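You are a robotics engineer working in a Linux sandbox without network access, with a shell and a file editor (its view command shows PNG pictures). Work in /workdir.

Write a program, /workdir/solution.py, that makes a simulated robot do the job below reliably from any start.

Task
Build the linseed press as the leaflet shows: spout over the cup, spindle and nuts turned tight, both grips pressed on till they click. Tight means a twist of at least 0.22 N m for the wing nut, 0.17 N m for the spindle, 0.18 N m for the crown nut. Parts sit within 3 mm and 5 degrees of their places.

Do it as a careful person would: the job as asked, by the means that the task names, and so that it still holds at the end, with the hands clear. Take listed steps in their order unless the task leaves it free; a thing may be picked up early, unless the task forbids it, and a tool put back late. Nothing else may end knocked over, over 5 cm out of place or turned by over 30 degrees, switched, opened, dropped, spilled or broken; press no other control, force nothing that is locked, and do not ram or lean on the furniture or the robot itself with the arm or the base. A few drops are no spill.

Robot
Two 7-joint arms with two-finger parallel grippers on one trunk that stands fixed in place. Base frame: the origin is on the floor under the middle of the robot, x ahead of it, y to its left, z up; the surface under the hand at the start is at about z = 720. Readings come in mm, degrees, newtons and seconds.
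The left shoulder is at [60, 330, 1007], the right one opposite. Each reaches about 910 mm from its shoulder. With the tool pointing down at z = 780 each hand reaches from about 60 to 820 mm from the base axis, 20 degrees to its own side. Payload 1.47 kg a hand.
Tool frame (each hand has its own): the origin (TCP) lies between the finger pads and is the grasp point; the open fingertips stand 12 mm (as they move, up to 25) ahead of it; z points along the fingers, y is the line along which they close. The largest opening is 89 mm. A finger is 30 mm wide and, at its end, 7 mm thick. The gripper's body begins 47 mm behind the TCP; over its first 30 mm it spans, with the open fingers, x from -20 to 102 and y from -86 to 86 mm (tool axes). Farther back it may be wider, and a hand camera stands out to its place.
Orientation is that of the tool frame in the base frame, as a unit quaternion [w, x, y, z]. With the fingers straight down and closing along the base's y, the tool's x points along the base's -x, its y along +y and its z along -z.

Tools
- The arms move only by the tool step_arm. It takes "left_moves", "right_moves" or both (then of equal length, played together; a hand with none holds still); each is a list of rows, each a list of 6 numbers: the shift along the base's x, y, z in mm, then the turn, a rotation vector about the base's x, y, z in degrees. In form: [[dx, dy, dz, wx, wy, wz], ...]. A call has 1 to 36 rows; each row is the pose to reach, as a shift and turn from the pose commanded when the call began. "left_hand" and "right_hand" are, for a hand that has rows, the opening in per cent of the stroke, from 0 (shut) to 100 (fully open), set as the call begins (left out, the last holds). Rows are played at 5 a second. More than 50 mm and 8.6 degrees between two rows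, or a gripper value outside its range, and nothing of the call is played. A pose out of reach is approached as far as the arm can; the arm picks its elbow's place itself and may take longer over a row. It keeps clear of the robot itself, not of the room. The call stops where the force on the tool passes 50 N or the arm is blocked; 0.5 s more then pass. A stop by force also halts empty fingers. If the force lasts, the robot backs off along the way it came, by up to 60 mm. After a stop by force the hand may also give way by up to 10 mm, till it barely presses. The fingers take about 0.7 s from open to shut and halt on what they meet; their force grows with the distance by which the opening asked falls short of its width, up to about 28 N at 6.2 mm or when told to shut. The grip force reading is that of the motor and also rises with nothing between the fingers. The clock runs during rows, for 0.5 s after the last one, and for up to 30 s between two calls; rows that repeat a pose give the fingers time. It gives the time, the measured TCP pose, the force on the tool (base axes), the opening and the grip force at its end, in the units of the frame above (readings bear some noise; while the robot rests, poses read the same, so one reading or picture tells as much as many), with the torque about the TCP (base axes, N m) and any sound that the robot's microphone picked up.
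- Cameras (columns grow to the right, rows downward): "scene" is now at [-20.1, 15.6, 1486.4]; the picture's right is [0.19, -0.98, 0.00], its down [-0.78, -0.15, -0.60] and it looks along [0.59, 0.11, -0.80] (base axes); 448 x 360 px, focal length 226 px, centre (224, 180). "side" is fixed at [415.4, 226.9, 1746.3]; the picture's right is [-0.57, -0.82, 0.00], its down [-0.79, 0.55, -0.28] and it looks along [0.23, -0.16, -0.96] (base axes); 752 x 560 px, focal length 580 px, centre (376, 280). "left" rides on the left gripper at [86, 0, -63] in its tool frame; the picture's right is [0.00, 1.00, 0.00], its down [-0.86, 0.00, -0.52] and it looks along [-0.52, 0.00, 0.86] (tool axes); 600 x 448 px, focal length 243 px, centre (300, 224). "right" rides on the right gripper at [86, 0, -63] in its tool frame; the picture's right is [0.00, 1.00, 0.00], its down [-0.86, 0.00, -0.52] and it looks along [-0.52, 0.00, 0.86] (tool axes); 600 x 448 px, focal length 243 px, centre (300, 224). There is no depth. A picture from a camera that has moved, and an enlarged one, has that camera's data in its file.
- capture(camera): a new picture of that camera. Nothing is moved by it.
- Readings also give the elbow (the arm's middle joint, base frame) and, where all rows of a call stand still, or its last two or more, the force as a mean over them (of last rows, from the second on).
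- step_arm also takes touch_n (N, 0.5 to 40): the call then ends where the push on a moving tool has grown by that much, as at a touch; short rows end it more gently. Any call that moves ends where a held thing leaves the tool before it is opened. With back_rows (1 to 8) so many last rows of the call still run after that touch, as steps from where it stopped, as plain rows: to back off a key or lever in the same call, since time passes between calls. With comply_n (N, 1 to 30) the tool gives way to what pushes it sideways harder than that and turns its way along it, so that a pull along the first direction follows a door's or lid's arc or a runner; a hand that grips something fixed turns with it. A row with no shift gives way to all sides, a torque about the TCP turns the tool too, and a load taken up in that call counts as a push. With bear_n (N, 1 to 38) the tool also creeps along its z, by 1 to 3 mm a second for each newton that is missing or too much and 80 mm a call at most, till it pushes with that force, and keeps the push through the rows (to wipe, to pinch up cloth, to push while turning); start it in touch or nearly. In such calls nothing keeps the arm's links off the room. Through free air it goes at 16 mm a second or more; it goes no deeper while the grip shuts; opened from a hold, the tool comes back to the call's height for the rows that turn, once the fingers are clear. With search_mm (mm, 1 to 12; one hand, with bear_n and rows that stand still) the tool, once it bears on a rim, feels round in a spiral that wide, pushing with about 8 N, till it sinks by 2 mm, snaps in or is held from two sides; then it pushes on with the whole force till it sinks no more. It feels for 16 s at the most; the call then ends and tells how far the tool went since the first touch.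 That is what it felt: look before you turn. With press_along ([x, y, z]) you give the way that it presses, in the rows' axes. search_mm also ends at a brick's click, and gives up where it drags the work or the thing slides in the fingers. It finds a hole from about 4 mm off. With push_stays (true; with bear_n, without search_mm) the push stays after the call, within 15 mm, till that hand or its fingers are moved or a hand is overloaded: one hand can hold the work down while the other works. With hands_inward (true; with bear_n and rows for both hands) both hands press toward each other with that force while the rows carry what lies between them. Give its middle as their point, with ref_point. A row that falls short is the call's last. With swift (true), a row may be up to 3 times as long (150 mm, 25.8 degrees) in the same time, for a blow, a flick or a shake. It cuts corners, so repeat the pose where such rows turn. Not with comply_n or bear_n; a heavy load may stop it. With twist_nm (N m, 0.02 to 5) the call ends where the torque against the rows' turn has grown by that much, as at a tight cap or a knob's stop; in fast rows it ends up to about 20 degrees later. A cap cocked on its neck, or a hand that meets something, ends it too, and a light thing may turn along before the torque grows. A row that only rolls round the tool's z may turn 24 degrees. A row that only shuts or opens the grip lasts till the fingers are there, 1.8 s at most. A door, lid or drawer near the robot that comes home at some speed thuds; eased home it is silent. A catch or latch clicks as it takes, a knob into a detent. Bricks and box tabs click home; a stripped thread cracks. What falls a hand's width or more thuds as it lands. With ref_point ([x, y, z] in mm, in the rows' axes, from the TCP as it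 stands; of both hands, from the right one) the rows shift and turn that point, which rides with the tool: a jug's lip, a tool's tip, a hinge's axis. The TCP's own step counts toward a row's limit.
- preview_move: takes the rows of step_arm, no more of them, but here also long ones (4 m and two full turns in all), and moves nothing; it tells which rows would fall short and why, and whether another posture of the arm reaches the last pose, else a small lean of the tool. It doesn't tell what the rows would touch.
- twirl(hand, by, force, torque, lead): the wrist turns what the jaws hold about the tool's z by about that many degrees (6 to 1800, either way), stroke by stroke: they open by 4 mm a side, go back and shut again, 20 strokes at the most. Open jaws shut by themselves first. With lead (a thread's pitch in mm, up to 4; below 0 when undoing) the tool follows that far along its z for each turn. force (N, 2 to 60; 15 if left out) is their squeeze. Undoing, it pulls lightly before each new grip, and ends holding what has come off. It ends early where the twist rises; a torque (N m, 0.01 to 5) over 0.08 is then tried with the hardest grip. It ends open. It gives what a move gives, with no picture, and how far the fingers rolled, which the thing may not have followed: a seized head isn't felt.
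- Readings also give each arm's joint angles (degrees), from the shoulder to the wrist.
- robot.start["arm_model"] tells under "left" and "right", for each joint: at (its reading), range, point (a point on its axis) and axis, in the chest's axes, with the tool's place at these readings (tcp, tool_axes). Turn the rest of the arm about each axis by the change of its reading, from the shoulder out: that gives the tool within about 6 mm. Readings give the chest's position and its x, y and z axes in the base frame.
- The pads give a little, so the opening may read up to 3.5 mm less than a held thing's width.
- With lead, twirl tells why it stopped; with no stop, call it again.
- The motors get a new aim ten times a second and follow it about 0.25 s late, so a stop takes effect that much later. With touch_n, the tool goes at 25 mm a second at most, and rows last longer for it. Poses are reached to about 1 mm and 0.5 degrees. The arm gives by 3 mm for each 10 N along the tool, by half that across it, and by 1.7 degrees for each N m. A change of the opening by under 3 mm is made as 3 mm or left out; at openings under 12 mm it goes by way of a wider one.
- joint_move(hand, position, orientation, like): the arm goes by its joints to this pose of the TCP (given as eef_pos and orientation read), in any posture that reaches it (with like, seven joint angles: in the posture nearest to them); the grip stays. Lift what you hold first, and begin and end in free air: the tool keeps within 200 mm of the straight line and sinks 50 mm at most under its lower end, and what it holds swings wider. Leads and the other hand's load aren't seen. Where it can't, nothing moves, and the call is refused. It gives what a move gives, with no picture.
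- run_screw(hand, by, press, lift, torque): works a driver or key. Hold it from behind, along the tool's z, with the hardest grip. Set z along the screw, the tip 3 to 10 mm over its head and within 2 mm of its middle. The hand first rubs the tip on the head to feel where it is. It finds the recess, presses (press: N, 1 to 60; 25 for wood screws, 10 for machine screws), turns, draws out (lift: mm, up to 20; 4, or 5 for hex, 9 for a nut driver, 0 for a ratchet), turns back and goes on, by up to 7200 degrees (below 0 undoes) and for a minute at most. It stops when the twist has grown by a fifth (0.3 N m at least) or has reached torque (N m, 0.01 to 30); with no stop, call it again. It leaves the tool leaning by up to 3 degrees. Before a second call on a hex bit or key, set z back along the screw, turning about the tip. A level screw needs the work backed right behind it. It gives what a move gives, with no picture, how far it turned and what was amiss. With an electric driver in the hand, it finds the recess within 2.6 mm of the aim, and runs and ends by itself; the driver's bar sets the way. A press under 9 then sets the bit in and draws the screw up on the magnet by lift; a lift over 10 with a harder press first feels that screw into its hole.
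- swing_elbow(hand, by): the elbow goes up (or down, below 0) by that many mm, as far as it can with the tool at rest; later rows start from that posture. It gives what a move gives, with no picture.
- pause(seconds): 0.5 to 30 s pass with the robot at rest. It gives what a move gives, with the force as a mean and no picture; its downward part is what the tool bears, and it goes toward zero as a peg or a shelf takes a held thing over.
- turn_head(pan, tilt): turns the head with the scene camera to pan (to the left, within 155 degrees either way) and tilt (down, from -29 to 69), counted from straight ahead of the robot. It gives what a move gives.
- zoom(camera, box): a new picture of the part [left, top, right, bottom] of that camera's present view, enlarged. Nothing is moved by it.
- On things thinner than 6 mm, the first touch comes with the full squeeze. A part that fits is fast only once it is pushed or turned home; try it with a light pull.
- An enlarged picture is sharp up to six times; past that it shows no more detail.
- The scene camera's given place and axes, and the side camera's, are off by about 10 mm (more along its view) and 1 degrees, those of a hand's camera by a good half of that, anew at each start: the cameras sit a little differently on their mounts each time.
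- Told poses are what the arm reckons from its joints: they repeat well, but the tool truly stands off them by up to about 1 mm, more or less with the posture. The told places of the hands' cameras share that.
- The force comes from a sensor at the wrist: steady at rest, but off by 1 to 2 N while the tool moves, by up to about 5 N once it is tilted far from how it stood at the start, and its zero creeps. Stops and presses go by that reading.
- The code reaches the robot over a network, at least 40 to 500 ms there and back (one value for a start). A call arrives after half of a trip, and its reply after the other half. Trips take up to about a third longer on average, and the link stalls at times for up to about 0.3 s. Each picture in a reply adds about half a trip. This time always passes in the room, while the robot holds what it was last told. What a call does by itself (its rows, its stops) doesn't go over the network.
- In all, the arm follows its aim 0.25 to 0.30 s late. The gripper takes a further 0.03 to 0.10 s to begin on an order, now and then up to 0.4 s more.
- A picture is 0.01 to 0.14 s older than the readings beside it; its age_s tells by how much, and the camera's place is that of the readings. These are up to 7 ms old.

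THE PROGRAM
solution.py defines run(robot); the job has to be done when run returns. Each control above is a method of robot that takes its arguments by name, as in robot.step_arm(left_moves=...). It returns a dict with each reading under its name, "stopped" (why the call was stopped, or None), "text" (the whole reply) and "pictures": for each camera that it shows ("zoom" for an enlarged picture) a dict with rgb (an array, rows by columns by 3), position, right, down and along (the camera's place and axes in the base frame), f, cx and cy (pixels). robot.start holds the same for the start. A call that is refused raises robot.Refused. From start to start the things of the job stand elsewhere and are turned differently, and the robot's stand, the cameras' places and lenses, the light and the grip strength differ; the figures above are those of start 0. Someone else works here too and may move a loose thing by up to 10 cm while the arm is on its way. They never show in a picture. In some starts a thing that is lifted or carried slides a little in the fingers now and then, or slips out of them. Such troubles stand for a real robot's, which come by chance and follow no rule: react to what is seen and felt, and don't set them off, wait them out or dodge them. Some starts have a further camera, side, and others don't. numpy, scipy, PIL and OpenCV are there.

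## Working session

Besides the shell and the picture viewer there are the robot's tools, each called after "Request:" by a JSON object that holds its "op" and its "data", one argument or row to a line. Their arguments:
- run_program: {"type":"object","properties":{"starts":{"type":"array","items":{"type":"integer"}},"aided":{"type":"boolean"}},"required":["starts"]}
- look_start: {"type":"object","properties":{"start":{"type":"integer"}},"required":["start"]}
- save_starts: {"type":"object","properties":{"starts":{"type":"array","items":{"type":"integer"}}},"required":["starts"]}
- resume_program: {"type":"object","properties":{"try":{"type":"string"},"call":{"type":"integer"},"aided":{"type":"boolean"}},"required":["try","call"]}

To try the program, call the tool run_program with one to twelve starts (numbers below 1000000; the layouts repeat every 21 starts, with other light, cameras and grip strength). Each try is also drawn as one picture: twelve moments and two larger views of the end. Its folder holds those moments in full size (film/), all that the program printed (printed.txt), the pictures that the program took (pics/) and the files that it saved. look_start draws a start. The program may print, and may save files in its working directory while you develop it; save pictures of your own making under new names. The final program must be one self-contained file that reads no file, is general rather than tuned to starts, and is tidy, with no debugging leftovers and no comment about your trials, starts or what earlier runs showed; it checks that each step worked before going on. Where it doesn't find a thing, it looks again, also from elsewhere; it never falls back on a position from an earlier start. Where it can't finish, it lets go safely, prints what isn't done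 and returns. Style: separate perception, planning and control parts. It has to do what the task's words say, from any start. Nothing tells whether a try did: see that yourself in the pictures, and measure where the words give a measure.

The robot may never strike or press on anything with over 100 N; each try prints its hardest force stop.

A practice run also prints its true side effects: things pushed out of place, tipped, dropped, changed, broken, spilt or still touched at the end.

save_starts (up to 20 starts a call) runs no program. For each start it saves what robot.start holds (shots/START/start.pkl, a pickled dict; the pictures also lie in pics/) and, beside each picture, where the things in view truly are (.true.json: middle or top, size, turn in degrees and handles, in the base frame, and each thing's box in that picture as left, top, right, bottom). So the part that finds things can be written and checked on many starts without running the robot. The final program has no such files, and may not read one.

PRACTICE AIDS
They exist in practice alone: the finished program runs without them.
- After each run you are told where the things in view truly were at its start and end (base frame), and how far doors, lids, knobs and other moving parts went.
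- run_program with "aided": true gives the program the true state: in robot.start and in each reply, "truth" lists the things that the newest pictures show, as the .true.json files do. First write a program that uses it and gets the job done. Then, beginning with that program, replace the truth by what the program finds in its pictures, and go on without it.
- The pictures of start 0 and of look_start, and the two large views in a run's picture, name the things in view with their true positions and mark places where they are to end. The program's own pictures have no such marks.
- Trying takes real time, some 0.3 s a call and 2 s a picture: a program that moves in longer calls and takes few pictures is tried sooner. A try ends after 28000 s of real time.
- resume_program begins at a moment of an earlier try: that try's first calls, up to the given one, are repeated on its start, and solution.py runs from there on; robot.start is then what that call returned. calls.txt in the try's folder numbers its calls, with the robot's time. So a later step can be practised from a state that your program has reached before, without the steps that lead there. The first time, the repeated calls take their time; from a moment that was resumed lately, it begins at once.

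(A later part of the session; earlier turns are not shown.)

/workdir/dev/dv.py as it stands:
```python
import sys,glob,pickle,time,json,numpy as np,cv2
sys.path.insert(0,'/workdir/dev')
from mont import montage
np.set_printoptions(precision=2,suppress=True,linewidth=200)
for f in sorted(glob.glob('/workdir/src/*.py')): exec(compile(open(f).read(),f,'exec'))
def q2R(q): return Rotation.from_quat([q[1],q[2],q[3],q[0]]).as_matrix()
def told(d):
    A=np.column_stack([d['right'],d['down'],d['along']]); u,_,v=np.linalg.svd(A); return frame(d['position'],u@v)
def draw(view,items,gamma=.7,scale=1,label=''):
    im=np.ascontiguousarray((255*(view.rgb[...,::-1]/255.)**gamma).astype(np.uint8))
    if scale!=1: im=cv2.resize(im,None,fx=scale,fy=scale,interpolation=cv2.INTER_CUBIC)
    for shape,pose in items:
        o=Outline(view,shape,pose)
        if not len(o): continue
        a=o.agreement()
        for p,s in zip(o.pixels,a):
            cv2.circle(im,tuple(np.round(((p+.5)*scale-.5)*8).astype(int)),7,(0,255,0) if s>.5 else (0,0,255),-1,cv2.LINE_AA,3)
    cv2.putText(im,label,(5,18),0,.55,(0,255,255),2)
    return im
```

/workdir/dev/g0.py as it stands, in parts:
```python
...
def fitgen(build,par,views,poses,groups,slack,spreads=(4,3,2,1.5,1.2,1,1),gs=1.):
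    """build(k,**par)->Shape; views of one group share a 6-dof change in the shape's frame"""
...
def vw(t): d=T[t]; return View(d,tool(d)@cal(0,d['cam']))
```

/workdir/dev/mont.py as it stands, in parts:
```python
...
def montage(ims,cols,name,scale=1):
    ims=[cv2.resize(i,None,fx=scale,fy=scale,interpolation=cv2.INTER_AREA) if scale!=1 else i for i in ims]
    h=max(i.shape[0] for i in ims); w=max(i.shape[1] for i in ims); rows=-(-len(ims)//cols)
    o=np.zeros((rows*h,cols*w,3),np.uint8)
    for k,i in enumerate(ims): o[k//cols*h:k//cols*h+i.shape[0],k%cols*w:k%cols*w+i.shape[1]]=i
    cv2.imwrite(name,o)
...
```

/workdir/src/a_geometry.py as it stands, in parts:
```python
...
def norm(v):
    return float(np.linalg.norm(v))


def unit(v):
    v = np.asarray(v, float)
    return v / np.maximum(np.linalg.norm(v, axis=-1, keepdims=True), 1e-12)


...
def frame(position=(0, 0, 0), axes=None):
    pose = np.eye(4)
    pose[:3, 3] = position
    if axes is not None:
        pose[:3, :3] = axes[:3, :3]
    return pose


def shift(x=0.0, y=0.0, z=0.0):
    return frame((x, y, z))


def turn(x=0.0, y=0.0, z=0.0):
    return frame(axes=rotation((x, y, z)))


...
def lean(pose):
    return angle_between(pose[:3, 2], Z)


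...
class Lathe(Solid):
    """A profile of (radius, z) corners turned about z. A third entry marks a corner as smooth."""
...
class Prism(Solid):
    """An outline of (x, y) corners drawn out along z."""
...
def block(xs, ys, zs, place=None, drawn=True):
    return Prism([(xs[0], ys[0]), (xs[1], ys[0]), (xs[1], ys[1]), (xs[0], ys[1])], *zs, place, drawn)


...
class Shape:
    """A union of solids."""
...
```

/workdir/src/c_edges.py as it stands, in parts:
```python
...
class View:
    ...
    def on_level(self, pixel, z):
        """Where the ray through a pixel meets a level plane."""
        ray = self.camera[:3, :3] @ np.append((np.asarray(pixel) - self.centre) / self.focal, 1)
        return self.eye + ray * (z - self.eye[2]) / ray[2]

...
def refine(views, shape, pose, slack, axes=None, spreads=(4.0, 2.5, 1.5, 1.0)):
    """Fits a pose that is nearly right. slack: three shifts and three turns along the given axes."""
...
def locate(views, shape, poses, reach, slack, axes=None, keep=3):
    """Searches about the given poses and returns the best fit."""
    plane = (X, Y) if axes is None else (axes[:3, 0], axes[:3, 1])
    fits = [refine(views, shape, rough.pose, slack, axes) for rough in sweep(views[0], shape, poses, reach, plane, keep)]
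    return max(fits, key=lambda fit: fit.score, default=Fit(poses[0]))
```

View /tmp/a.png

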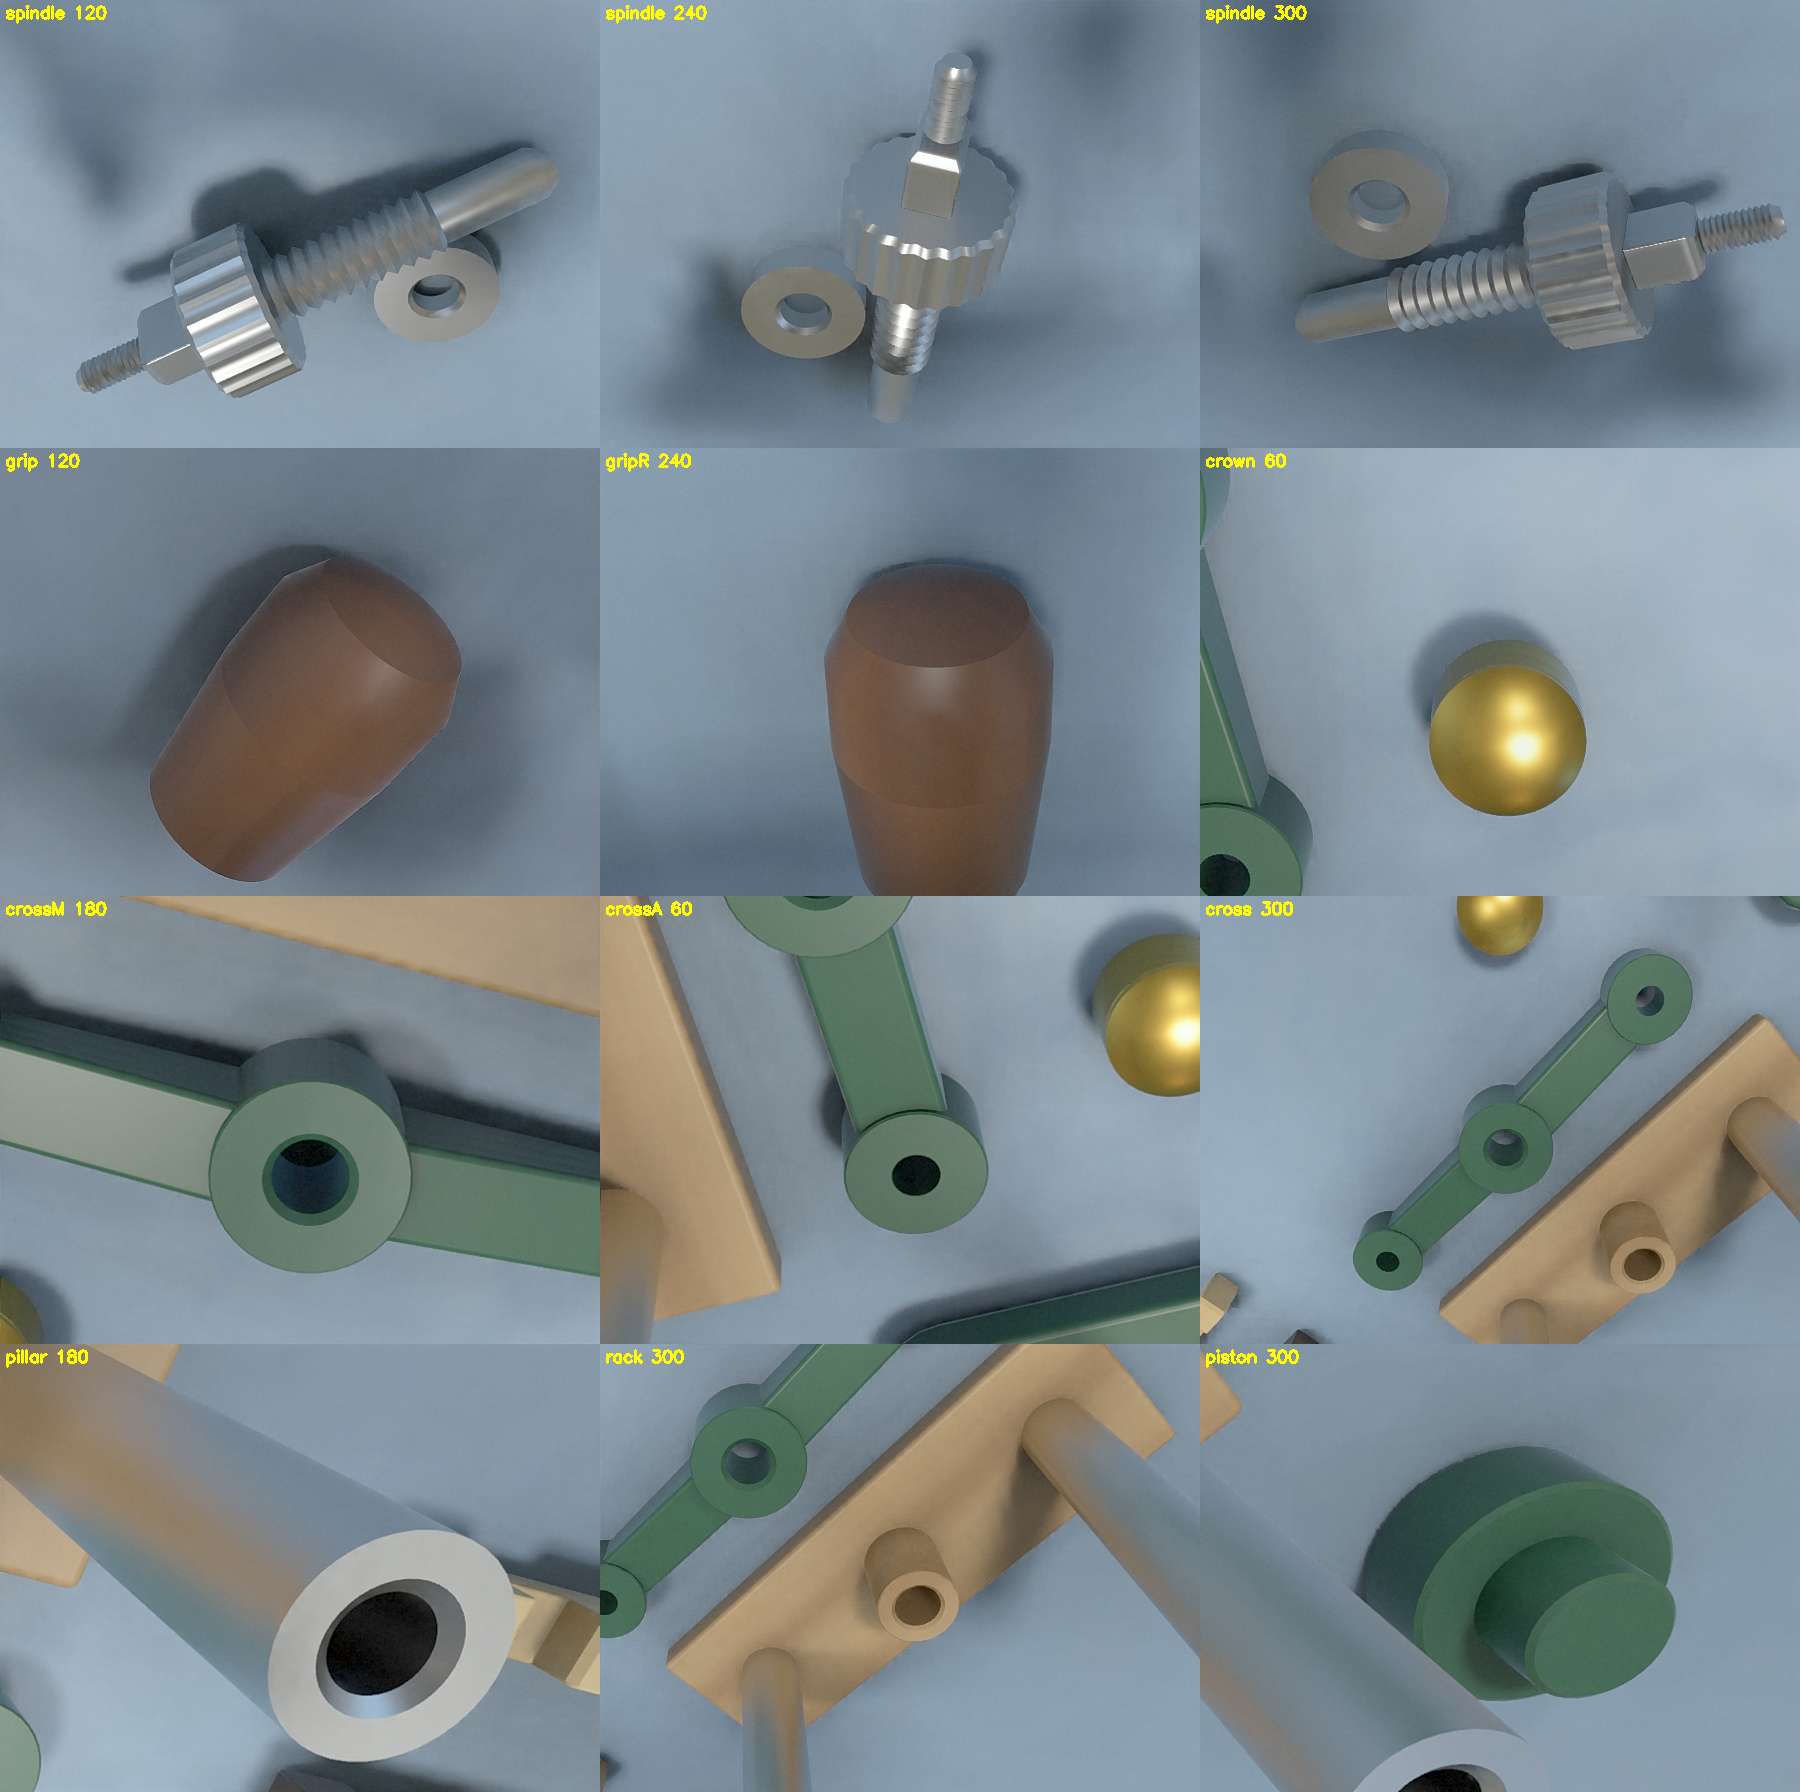

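```bash
cd /workdir; cat >> dev/g0.py <<'E'
import inspect
def tri(*obs):
    A=np.zeros((3,3));b=np.zeros(3)
    for v,px in obs:
        d=unit(v.on_level(px,0)-v.eye); M=np.eye(3)-np.outer(d,d); A+=M;b+=M@v.eye
    return np.linalg.solve(A,b)
def fit2(build,vs,P,slack,spreads=(8,6,4,3,2),gs=1.,per=(.4,.4,.3,0,0,0)):
    par={n:p.default for n,p in inspect.signature(build).parameters.items()}
    par,Ps=fitgen(lambda k,**p:build(**p),par,vs,[P]*len(vs),[0]*len(vs),slack,spreads,gs) if 0 else quiet(lambda:fitgen(lambda k,**p:build(**p),par,vs,[P]*len(vs),[0]*len(vs),slack,spreads,gs))
    par,Ps=fitgen(lambda k,**p:build(**p),par,vs,Ps,list(range(len(vs))),per,(3,2,1.5,1,1),gs)
    return build(**par),Ps
def quiet(f):
    import io,contextlib
    with contextlib.redirect_stdout(io.StringIO()): return f()
def along(o,d,up=Z):
    z=unit(d); y=unit(np.cross(z,up)); return frame(o,np.column_stack([np.cross(y,z),y,z]))
E
cat > /tmp/c5.py <<'E'
exec(open('/workdir/dev/g0.py').read())
ims=[]
def views(n): return [vw(t) for t in T if t.split()[0] in n.split()]
a,b,c=vw('spindle 120'),vw('spindle 240'),vw('spindle 300')
p0=tri((a,(550,168)),(b,(288,412)),(c,(100,322))); p1=tri((a,(82,380)),(b,(355,64)),(c,(582,217))); print(p0,p1,norm(p1-p0))
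def spindle(r0=3.5,z0=1.5,r1=5,z1=20,r2=6,z2=47,rc=14,z3=60,ch=1,w=6,t=4,z4=70,rs=3,z5=84,c2=1):
    return Shape(Lathe([(0,0),(r0,0),(r1,z0),(r1,z1,0),(r2,z1),(r2,z2,0),(rc-ch,z2,0),(rc,z2+ch),(rc,z3-ch),(rc-ch,z3,0),(rs,z3,0),(rs,z5-c2),(rs-c2,z5),(0,z5)]),block((-w,w),(-t,t),(z3,z4)))
vs=views('spindle'); P=along(p0,p1-p0)
sh,Ps=fit2(spindle,vs,P,[1,1,1,1,1,20],gs=2); ims+=[draw(vs[k],[(sh,Ps[k])]) for k in (1,3,4)]; print(Ps[0][:3,3],lean(Ps[0]))
def grip(r0=9,z1=17,r1=11,z2=28,r2=11,z3=32,r3=8.5,h=4.2,h2=5):
    return Shape(Lathe([(0,15),(h,15,0),(h,1),(h2,0),(r0,0),(r1,z1),(r2,z2),(r3,z3),(0,z3)]))
for n,pos in (('grip',(739,309)),('gripR',(402,-139))):
    vs=views(n); best=None
    for tilt in (90,97):
        f=locate([vs[1]],grip(),[shift(*pos,731)@turn(z=a)@turn(y=180-tilt)@shift(0,0,-16) for a in range(0,360,6)],12,[3,3,2,3,3,3])
        f=refine(vs,grip(),f.pose,[3,3,2,3,3,3],spreads=(12,8,5,3))
        if best is None or f.score>best.score: best=f
    sh,Ps=fit2(grip,vs,best.pose,[1,1,1,2,2,0],(12,8,6,4,3,2),gs=2); print(Ps[0][:3,3],lean(Ps[0])); ims+=[draw(vs[k],[(sh,Ps[k])]) for k in (0,1,3)]
montage(ims,3,'/tmp/a.png')
E
python /tmp/c5.py
```

```text
[ 473.01 -229.78  725.5 ] [ 501.16 -144.42  740.42] 91.11430632260797
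r0=3.79 z0=2.31 r1=4.81 z1=22.09 r2=5.82 z2=52.10 rc=13.58 z3=60.02 ch=0.84 w=5.77 t=4.21 z4=66.68 rs=1.34 z5=83.02 c2=1.38 | score 0.543
[ 472.75 -229.05  722.97] 79.32228959838356
r0=9.42 z1=17.99 r1=11.50 z2=30.03 r2=10.57 z3=32.94 r3=9.01 h=4.06 h2=5.50 | score 0.739
[738.58 328.56 730.41] 90.31214044212223
r0=9.48 z1=17.93 r1=11.47 z2=27.82 r2=11.47 z3=32.94 r3=8.93 h=4.22 h2=5.56 | score 0.753
[ 403.25 -153.63  731.71] 89.6825795163032
```

View /tmp/a.png

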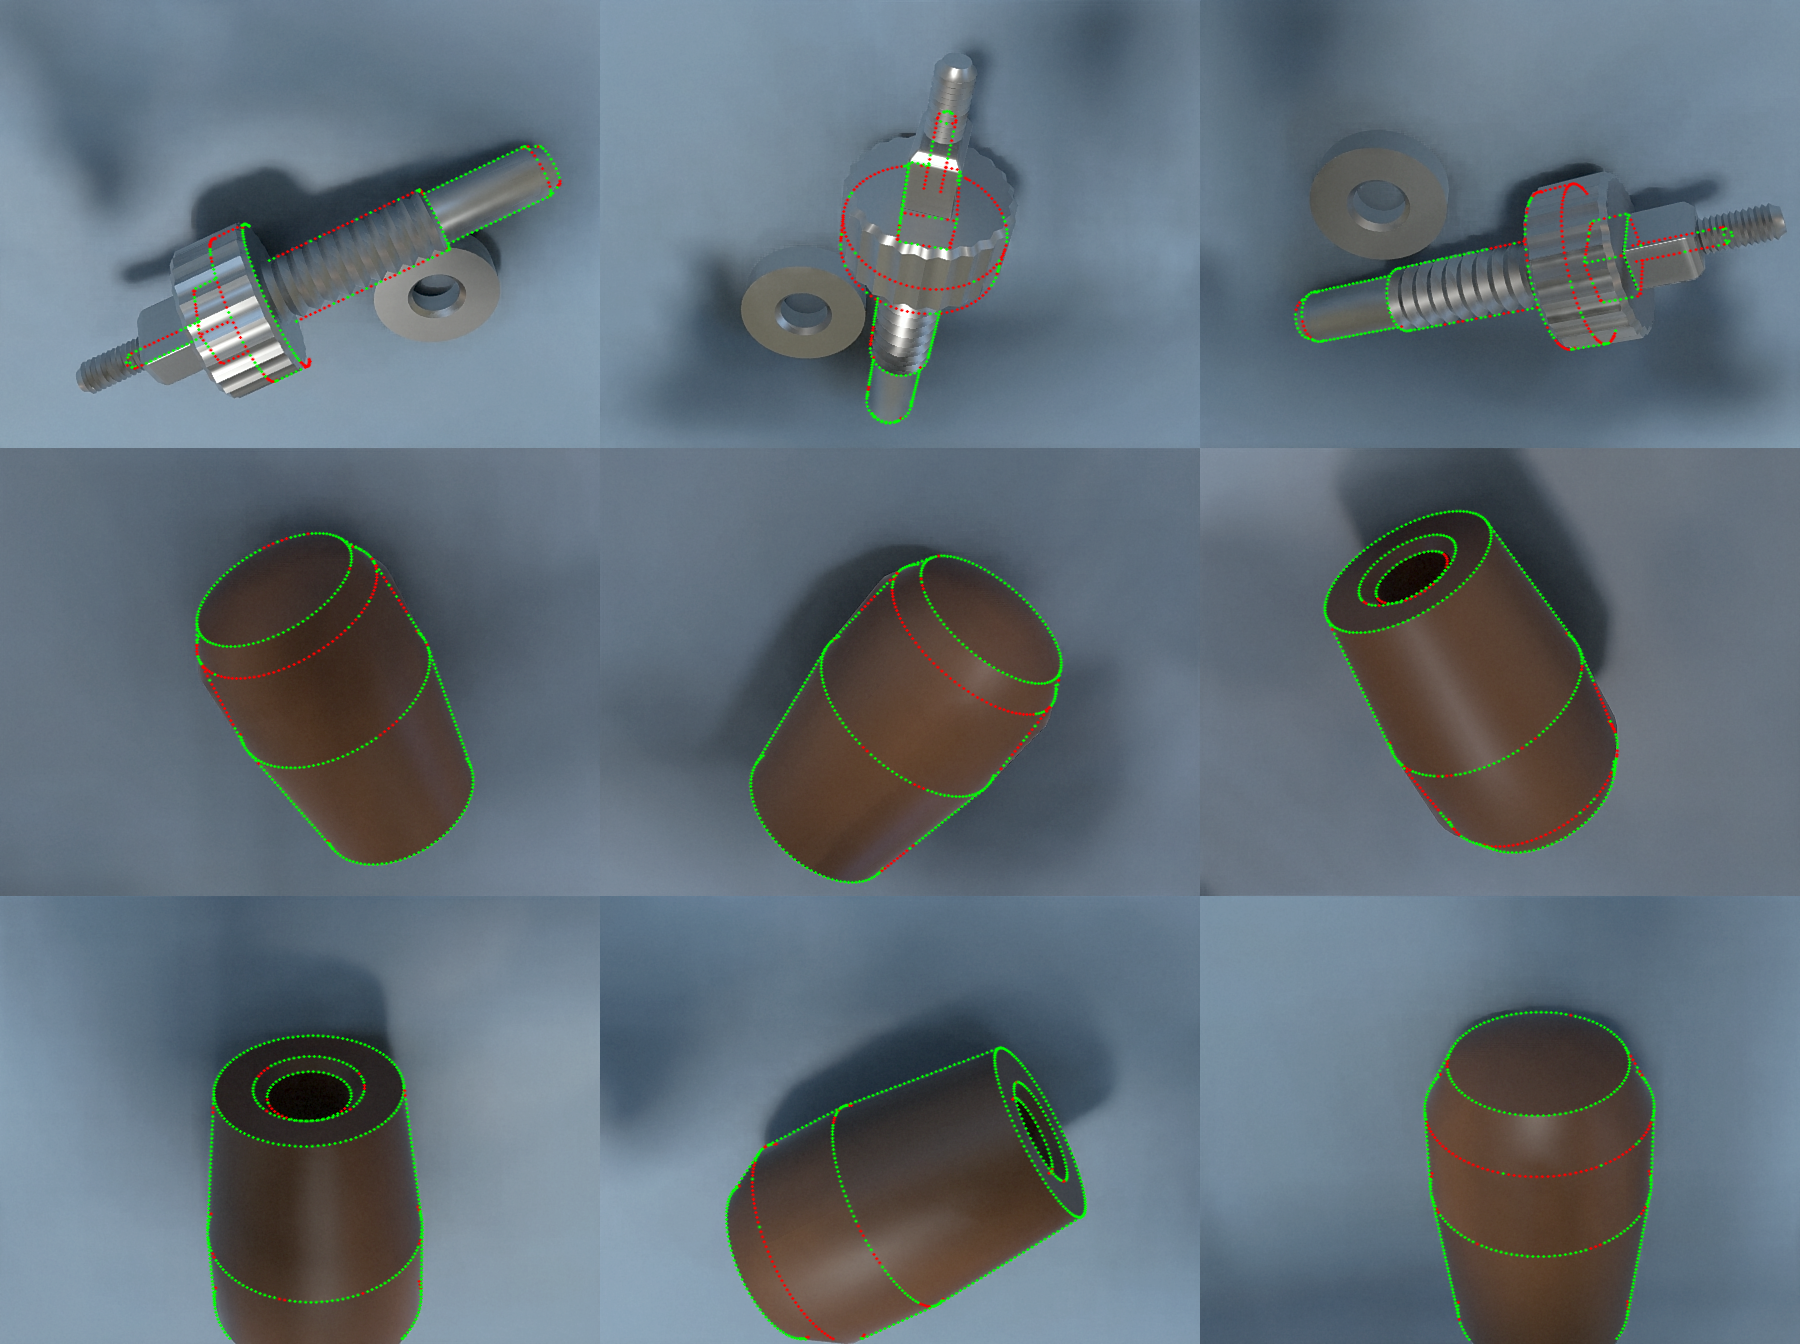

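```bash
cd /workdir; cat > /tmp/c5.py <<'E'
exec(open('/workdir/dev/g0.py').read())
ims=[]
def views(n): return [vw(t) for t in T if t.split()[0] in n.split()]
def spindle(r0=3.3,z0=2.3,r1=4.8,z1=22,r2=5.8,z2=52,rc=14,z3=66,ch=1,w=6.5,t=4.3,z4=77,rs=3,z5=92,c2=1):
    return Shape(Lathe([(0,0),(r0,0,0),(r1,z0,0),(r1,z1,0),(r2,z1),(r2,z2,0),(rc-ch,z2,0),(rc,z2+ch),(rc,z3-ch),(rc-ch,z3,0),(rs,z3,0),(rs,z5-c2),(rs-c2,z5),(0,z5)]),block((-w,w),(-t,t),(z3,z4)))
vs=views('spindle'); p0=np.array([472.75,-229.05,723.5]); P=along(p0,np.array([501.16,-144.42,740.8])-p0)
sh,Ps=fit2(spindle,vs,P,[1,1,1,1,1,20],gs=2); ims+=[draw(vs[k],[(sh,Ps[k])]) for k in (1,3,4)]; print(Ps[0][:3,3],lean(Ps[0]))
def up(n,build,pos,yaws=(0,),z=720,show=(0,),sl=(2,2,.5,0,0,0),**k):
    vs=views(n); sh=build(); fs=[locate([v],sh,[shift(*pos,z)@turn(z=a) for a in yaws],8,[3,3,.5,0,0,5*(len(yaws)>1)]) for v in vs]
    f=max(fs,key=lambda f:f.score); print(n,end=': ')
    sh,Ps=fit2(build,vs,f.pose,sl,**k); ims.extend(draw(vs[k],[(sh,Ps[k])]) for k in show); print('   ',Ps[0][:3,3],round(yaw(Ps[0]),1))
up('crown',lambda r=12,h=12,r1=11,h1=14,h2=18:Shape(Lathe([(0,0),(r,0),(r,h),(r1,h1,0),(0,h2)])),(610,-127),gs=2)
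up('washer',lambda r=11,h=6,b=4.3,c=5.5,d=1.2:Shape(Lathe([(b,d),(c,0),(r,0),(r,h),(c,h),(b,h-d)])),(463,-198))
up('piston',lambda r=22,h=19,c=1,k=12,H=36,c2=1,c0=1.5:Shape(Lathe([(0,0),(r-c0,0),(r,c0),(r,h-c),(r-c,h),(k,h),(k,H-c2),(k-c2,H),(0,H)])),(819,-68),show=(1,),gs=2,spreads=(12,8,6,4,3,2))
up('puck',lambda r=21,h=24,c=1:Shape(Lathe([(0,0),(r-c,0),(r,c),(r,h-c),(r-c,h),(0,h)])),(771,0),show=(1,))
def cross(x=68,r=13,h=20,b=4.4,R=16.5,H=24,B=6,C=7.5,d=1.5,w=9,h1=23,h2=19):
    ends=[Lathe([(b,0),(r,0),(r,h),(b,h)],shift(s*x)) for s in (1,-1)]
    arms=[Prism([(R-3,0),(x-r+4,0),(x-r+4,h2),(R-3,h1)],-w,w,turn(z=a)@turn(x=90)) for a in (0,180)]
    return Shape(*ends,*arms,Lathe([(B,0),(R,0),(R,H),(C,H),(B,H-d)]))
up('cross crossA crossM',cross,(665,-177),range(0,180,3),show=(1,5,6),sl=(2,2,.5,0,0,1),gs=2)
def rack(L=80,W=25,h=12,x=60,r=9,H=137,b=4.4,c=6,d=1.5,R=9,S=37,sb=5.2,sc=6.2):
    return Shape(block((-L,L),(-W,W),(0,h)),*[Lathe([(b,h),(r,h),(r,H),(c,H),(b,H-d)],shift(s*x)) for s in (1,-1)],Lathe([(sb,h),(R,h),(R,S),(sc,S),(sb,S-1)]))
up('rack pillar',rack,(727,-170),range(86,95,2),show=(2,5),sl=(2,2,.5,0,0,1),gs=3,spreads=(14,10,8,6,4,3,2))
montage(ims,3,'/tmp/a.png')
E
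python /tmp/c5.py
```

```text
r0=2.97 z0=2.84 r1=4.80 z1=22.87 r2=5.84 z2=52.79 rc=13.88 z3=66.90 ch=1.08 w=5.85 t=3.84 z4=78.48 rs=2.81 z5=88.41 c2=0.00 | score 0.747
[ 472.84 -228.89  724.12] 80.1033518298523
crown: r=11.34 h=11.70 r1=11.00 h1=14.00 h2=18.00 | score 0.42
    [ 610.91 -126.56  723.94] -0.0
washer: Traceback (most recent call last):
  File "/tmp/c5.py", line 13, in <module>
    up('washer',lambda r=11,h=6,b=4.3,c=5.5,d=1.2:Shape(Lathe([(b,d),(c,0),(r,0),(r,h),(c,h),(b,h-d)])),(463,-198))
    ~~^^^^^^^^^^^^^^^^^^^^^^^^^^^^^^^^^^^^^^^^^^^^^^^^^^^^^^^^^^^^^^^^^^^^^^^^^^^^^^^^^^^^^^^^^^^^^^^^^^^^^^^^^^^^^
  File "/tmp/c5.py", line 11, in up
    sh,Ps=fit2(build,vs,f.pose,sl,**k); ims.extend(draw(vs[k],[(sh,Ps[k])]) for k in show); print('   ',Ps[0][:3,3],round(yaw(Ps[0]),1))
          ~~~~^^^^^^^^^^^^^^^^^^^^^^^^
  File "<string>", line 105, in fit2
  File "<string>", line 110, in quiet
  File "<string>", line 105, in <lambda>
  File "<string>", line 76, in fitgen
  File "/workdir/src/c_edges.py", line 100, in search
    profile = self.view.sample(grid).mean(2)
              ~~~~~~~~~~~~~~~~^^^^^^
  File "/workdir/src/c_edges.py", line 52, in sample
    grid = np.ascontiguousarray(pixels.reshape(len(pixels), -1, 2), np.float32)
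                                ~~~~~~~~~~~~~~^^^^^^^^^^^^^^^^^^^^
ValueError: cannot reshape array of size 0 into shape (0,newaxis,2)
```

View /tmp/a.png

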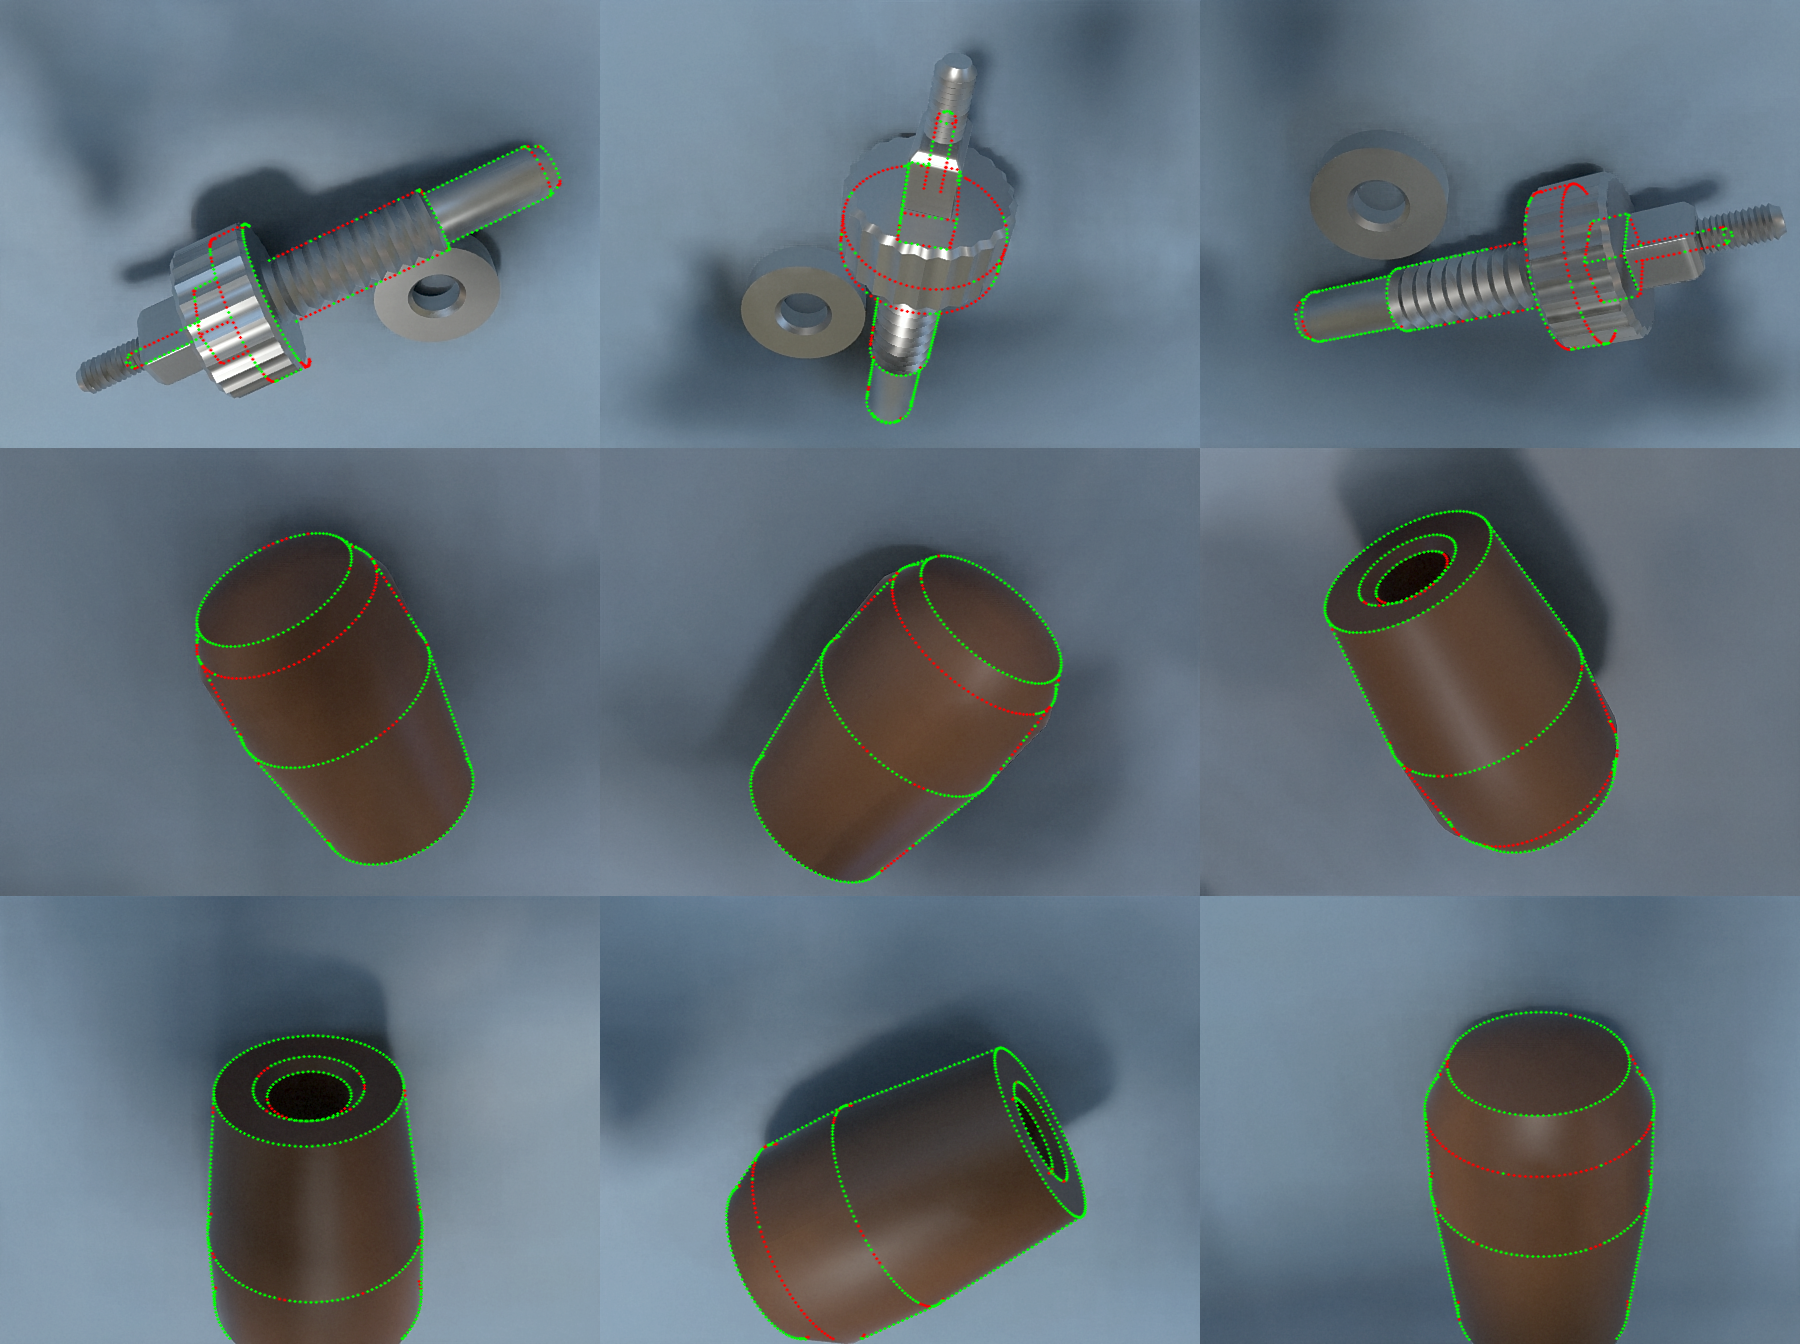

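```bash
cd /workdir; sed -i 's/(463,-198))/(485,-59))/; s/r=12,h=12,r1=11,h1=14,h2=18/r=11.5,h=15,r1=10.5,h1=17,h2=21/; s/rs=3,z5=92,c2=1/rs=2.8,z5=93,c2=1/; s/w=6.5,t=4.3,z4=77/w=5.9,t=3.9,z4=78.5/; s/z2=52,rc=14,z3=66/z2=52.8,rc=14,z3=66.9/' /tmp/c5.py; python /tmp/c5.py
```

```text
r0=2.77 z0=3.27 r1=4.79 z1=23.17 r2=5.84 z2=53.02 rc=13.88 z3=67.24 ch=1.12 w=5.84 t=3.85 z4=78.81 rs=2.86 z5=91.40 c2=1.30 | score 0.748
[ 472.73 -229.22  724.13] 80.10949174973528
crown: r=13.42 h=15.31 r1=10.50 h1=17.00 h2=21.00 | score 0.904
    [ 611.37 -123.6   721.17] -0.0
washer: r=11.11 h=5.60 b=4.21 c=5.14 d=0.88 | score 0.45
    [490.36 -62.23 728.28] 0.0
piston: Traceback (most recent call last):
  File "/tmp/c5.py", line 14, in <module>
    up('piston',lambda r=22,h=19,c=1,k=12,H=36,c2=1,c0=1.5:Shape(Lathe([(0,0),(r-c0,0),(r,c0),(r,h-c),(r-c,h),(k,h),(k,H-c2),(k-c2,H),(0,H)])),(819,-68),show=(1,),gs=2,spreads=(12,8,6,4,3,2))
    ~~^^^^^^^^^^^^^^^^^^^^^^^^^^^^^^^^^^^^^^^^^^^^^^^^^^^^^^^^^^^^^^^^^^^^^^^^^^^^^^^^^^^^^^^^^^^^^^^^^^^^^^^^^^^^^^^^^^^^^^^^^^^^^^^^^^^^^^^^^^^^^^^^^^^^^^^^^^^^^^^^^^^^^^^^^^^^^^^^^^^^^^^^^
  File "/tmp/c5.py", line 11, in up
    sh,Ps=fit2(build,vs,f.pose,sl,**k); ims.extend(draw(vs[k],[(sh,Ps[k])]) for k in show); print('   ',Ps[0][:3,3],round(yaw(Ps[0]),1))
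          ~~~~^^^^^^^^^^^^^^^^^^^^^^^^
  File "<string>", line 105, in fit2
  File "<string>", line 110, in quiet
  File "<string>", line 105, in <lambda>
  File "<string>", line 73, in fitgen
TypeError: fit2.<locals>.<lambda>.<locals>.<lambda>() got multiple values for argument 'k'
```

```bash
cd /workdir; sed -i 's/c=1,k=12,H=36/c=1,K=12,H=36/; s/(k,h),(k,H-c2),(k-c2,H)/(K,h),(K,H-c2),(K-c2,H)/; s/sl=(2,2,.5,0,0,0)/sl=(2,2,.01,0,0,0)/; s/sl=(2,2,.5,0,0,1)/sl=(2,2,.01,0,0,1)/; s/\[3,3,.5,0,0,5/[3,3,0,0,0,5/; s/z=720,show/z=720.5,show/; s/r=11.5,h=15,r1=10.5,h1=17,h2=21/r=13.4,h=15.3,r1=11,h1=18,h2=21/' /tmp/c5.py; sed -i 's/per=(.4,.4,.3,0,0,0)/per=(.4,.4,.02,0,0,0)/' dev/g0.py; python /tmp/c5.py
```

```text
r0=3.03 z0=3.16 r1=4.80 z1=22.97 r2=5.83 z2=52.96 rc=13.88 z3=67.24 ch=1.15 w=5.88 t=3.84 z4=78.83 rs=2.87 z5=91.46 c2=1.30 | score 0.739
[ 472.64 -229.61  724.5 ] 80.10949174972194
crown: r=13.43 h=15.32 r1=11.00 h1=18.00 h2=21.00 | score 0.892
    [ 611.4  -123.37  720.51] -0.0
washer: r=11.98 h=6.13 b=4.56 c=5.54 d=1.07 | score 0.893
    [484.57 -59.41 720.49] -0.0
piston: r=20.83 h=19.01 c=-0.99 K=11.97 H=34.95 c2=-0.02 c0=-0.68 | score 0.689
    [820.42 -67.11 720.51] -0.0
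puck: r=21.08 h=21.15 c=0.00 | score 0.758
    [773.43   2.2  720.51] -0.0
cross crossA crossM: x=68.12 r=14.01 h=17.40 b=4.70 R=17.00 H=23.35 B=6.51 C=8.06 d=1.29 w=8.93 h1=19.68 h2=14.15 | score 0.846
    [ 665.98 -176.34  720.5 ] 90.4
rack pillar: L=85.29 W=28.04 h=9.73 x=60.30 r=10.04 H=136.67 b=4.56 c=6.09 d=1.54 R=11.85 S=40.47 sb=6.76 sc=6.69 | score 0.891
    [ 728.72 -169.05  720.54] 89.8
```

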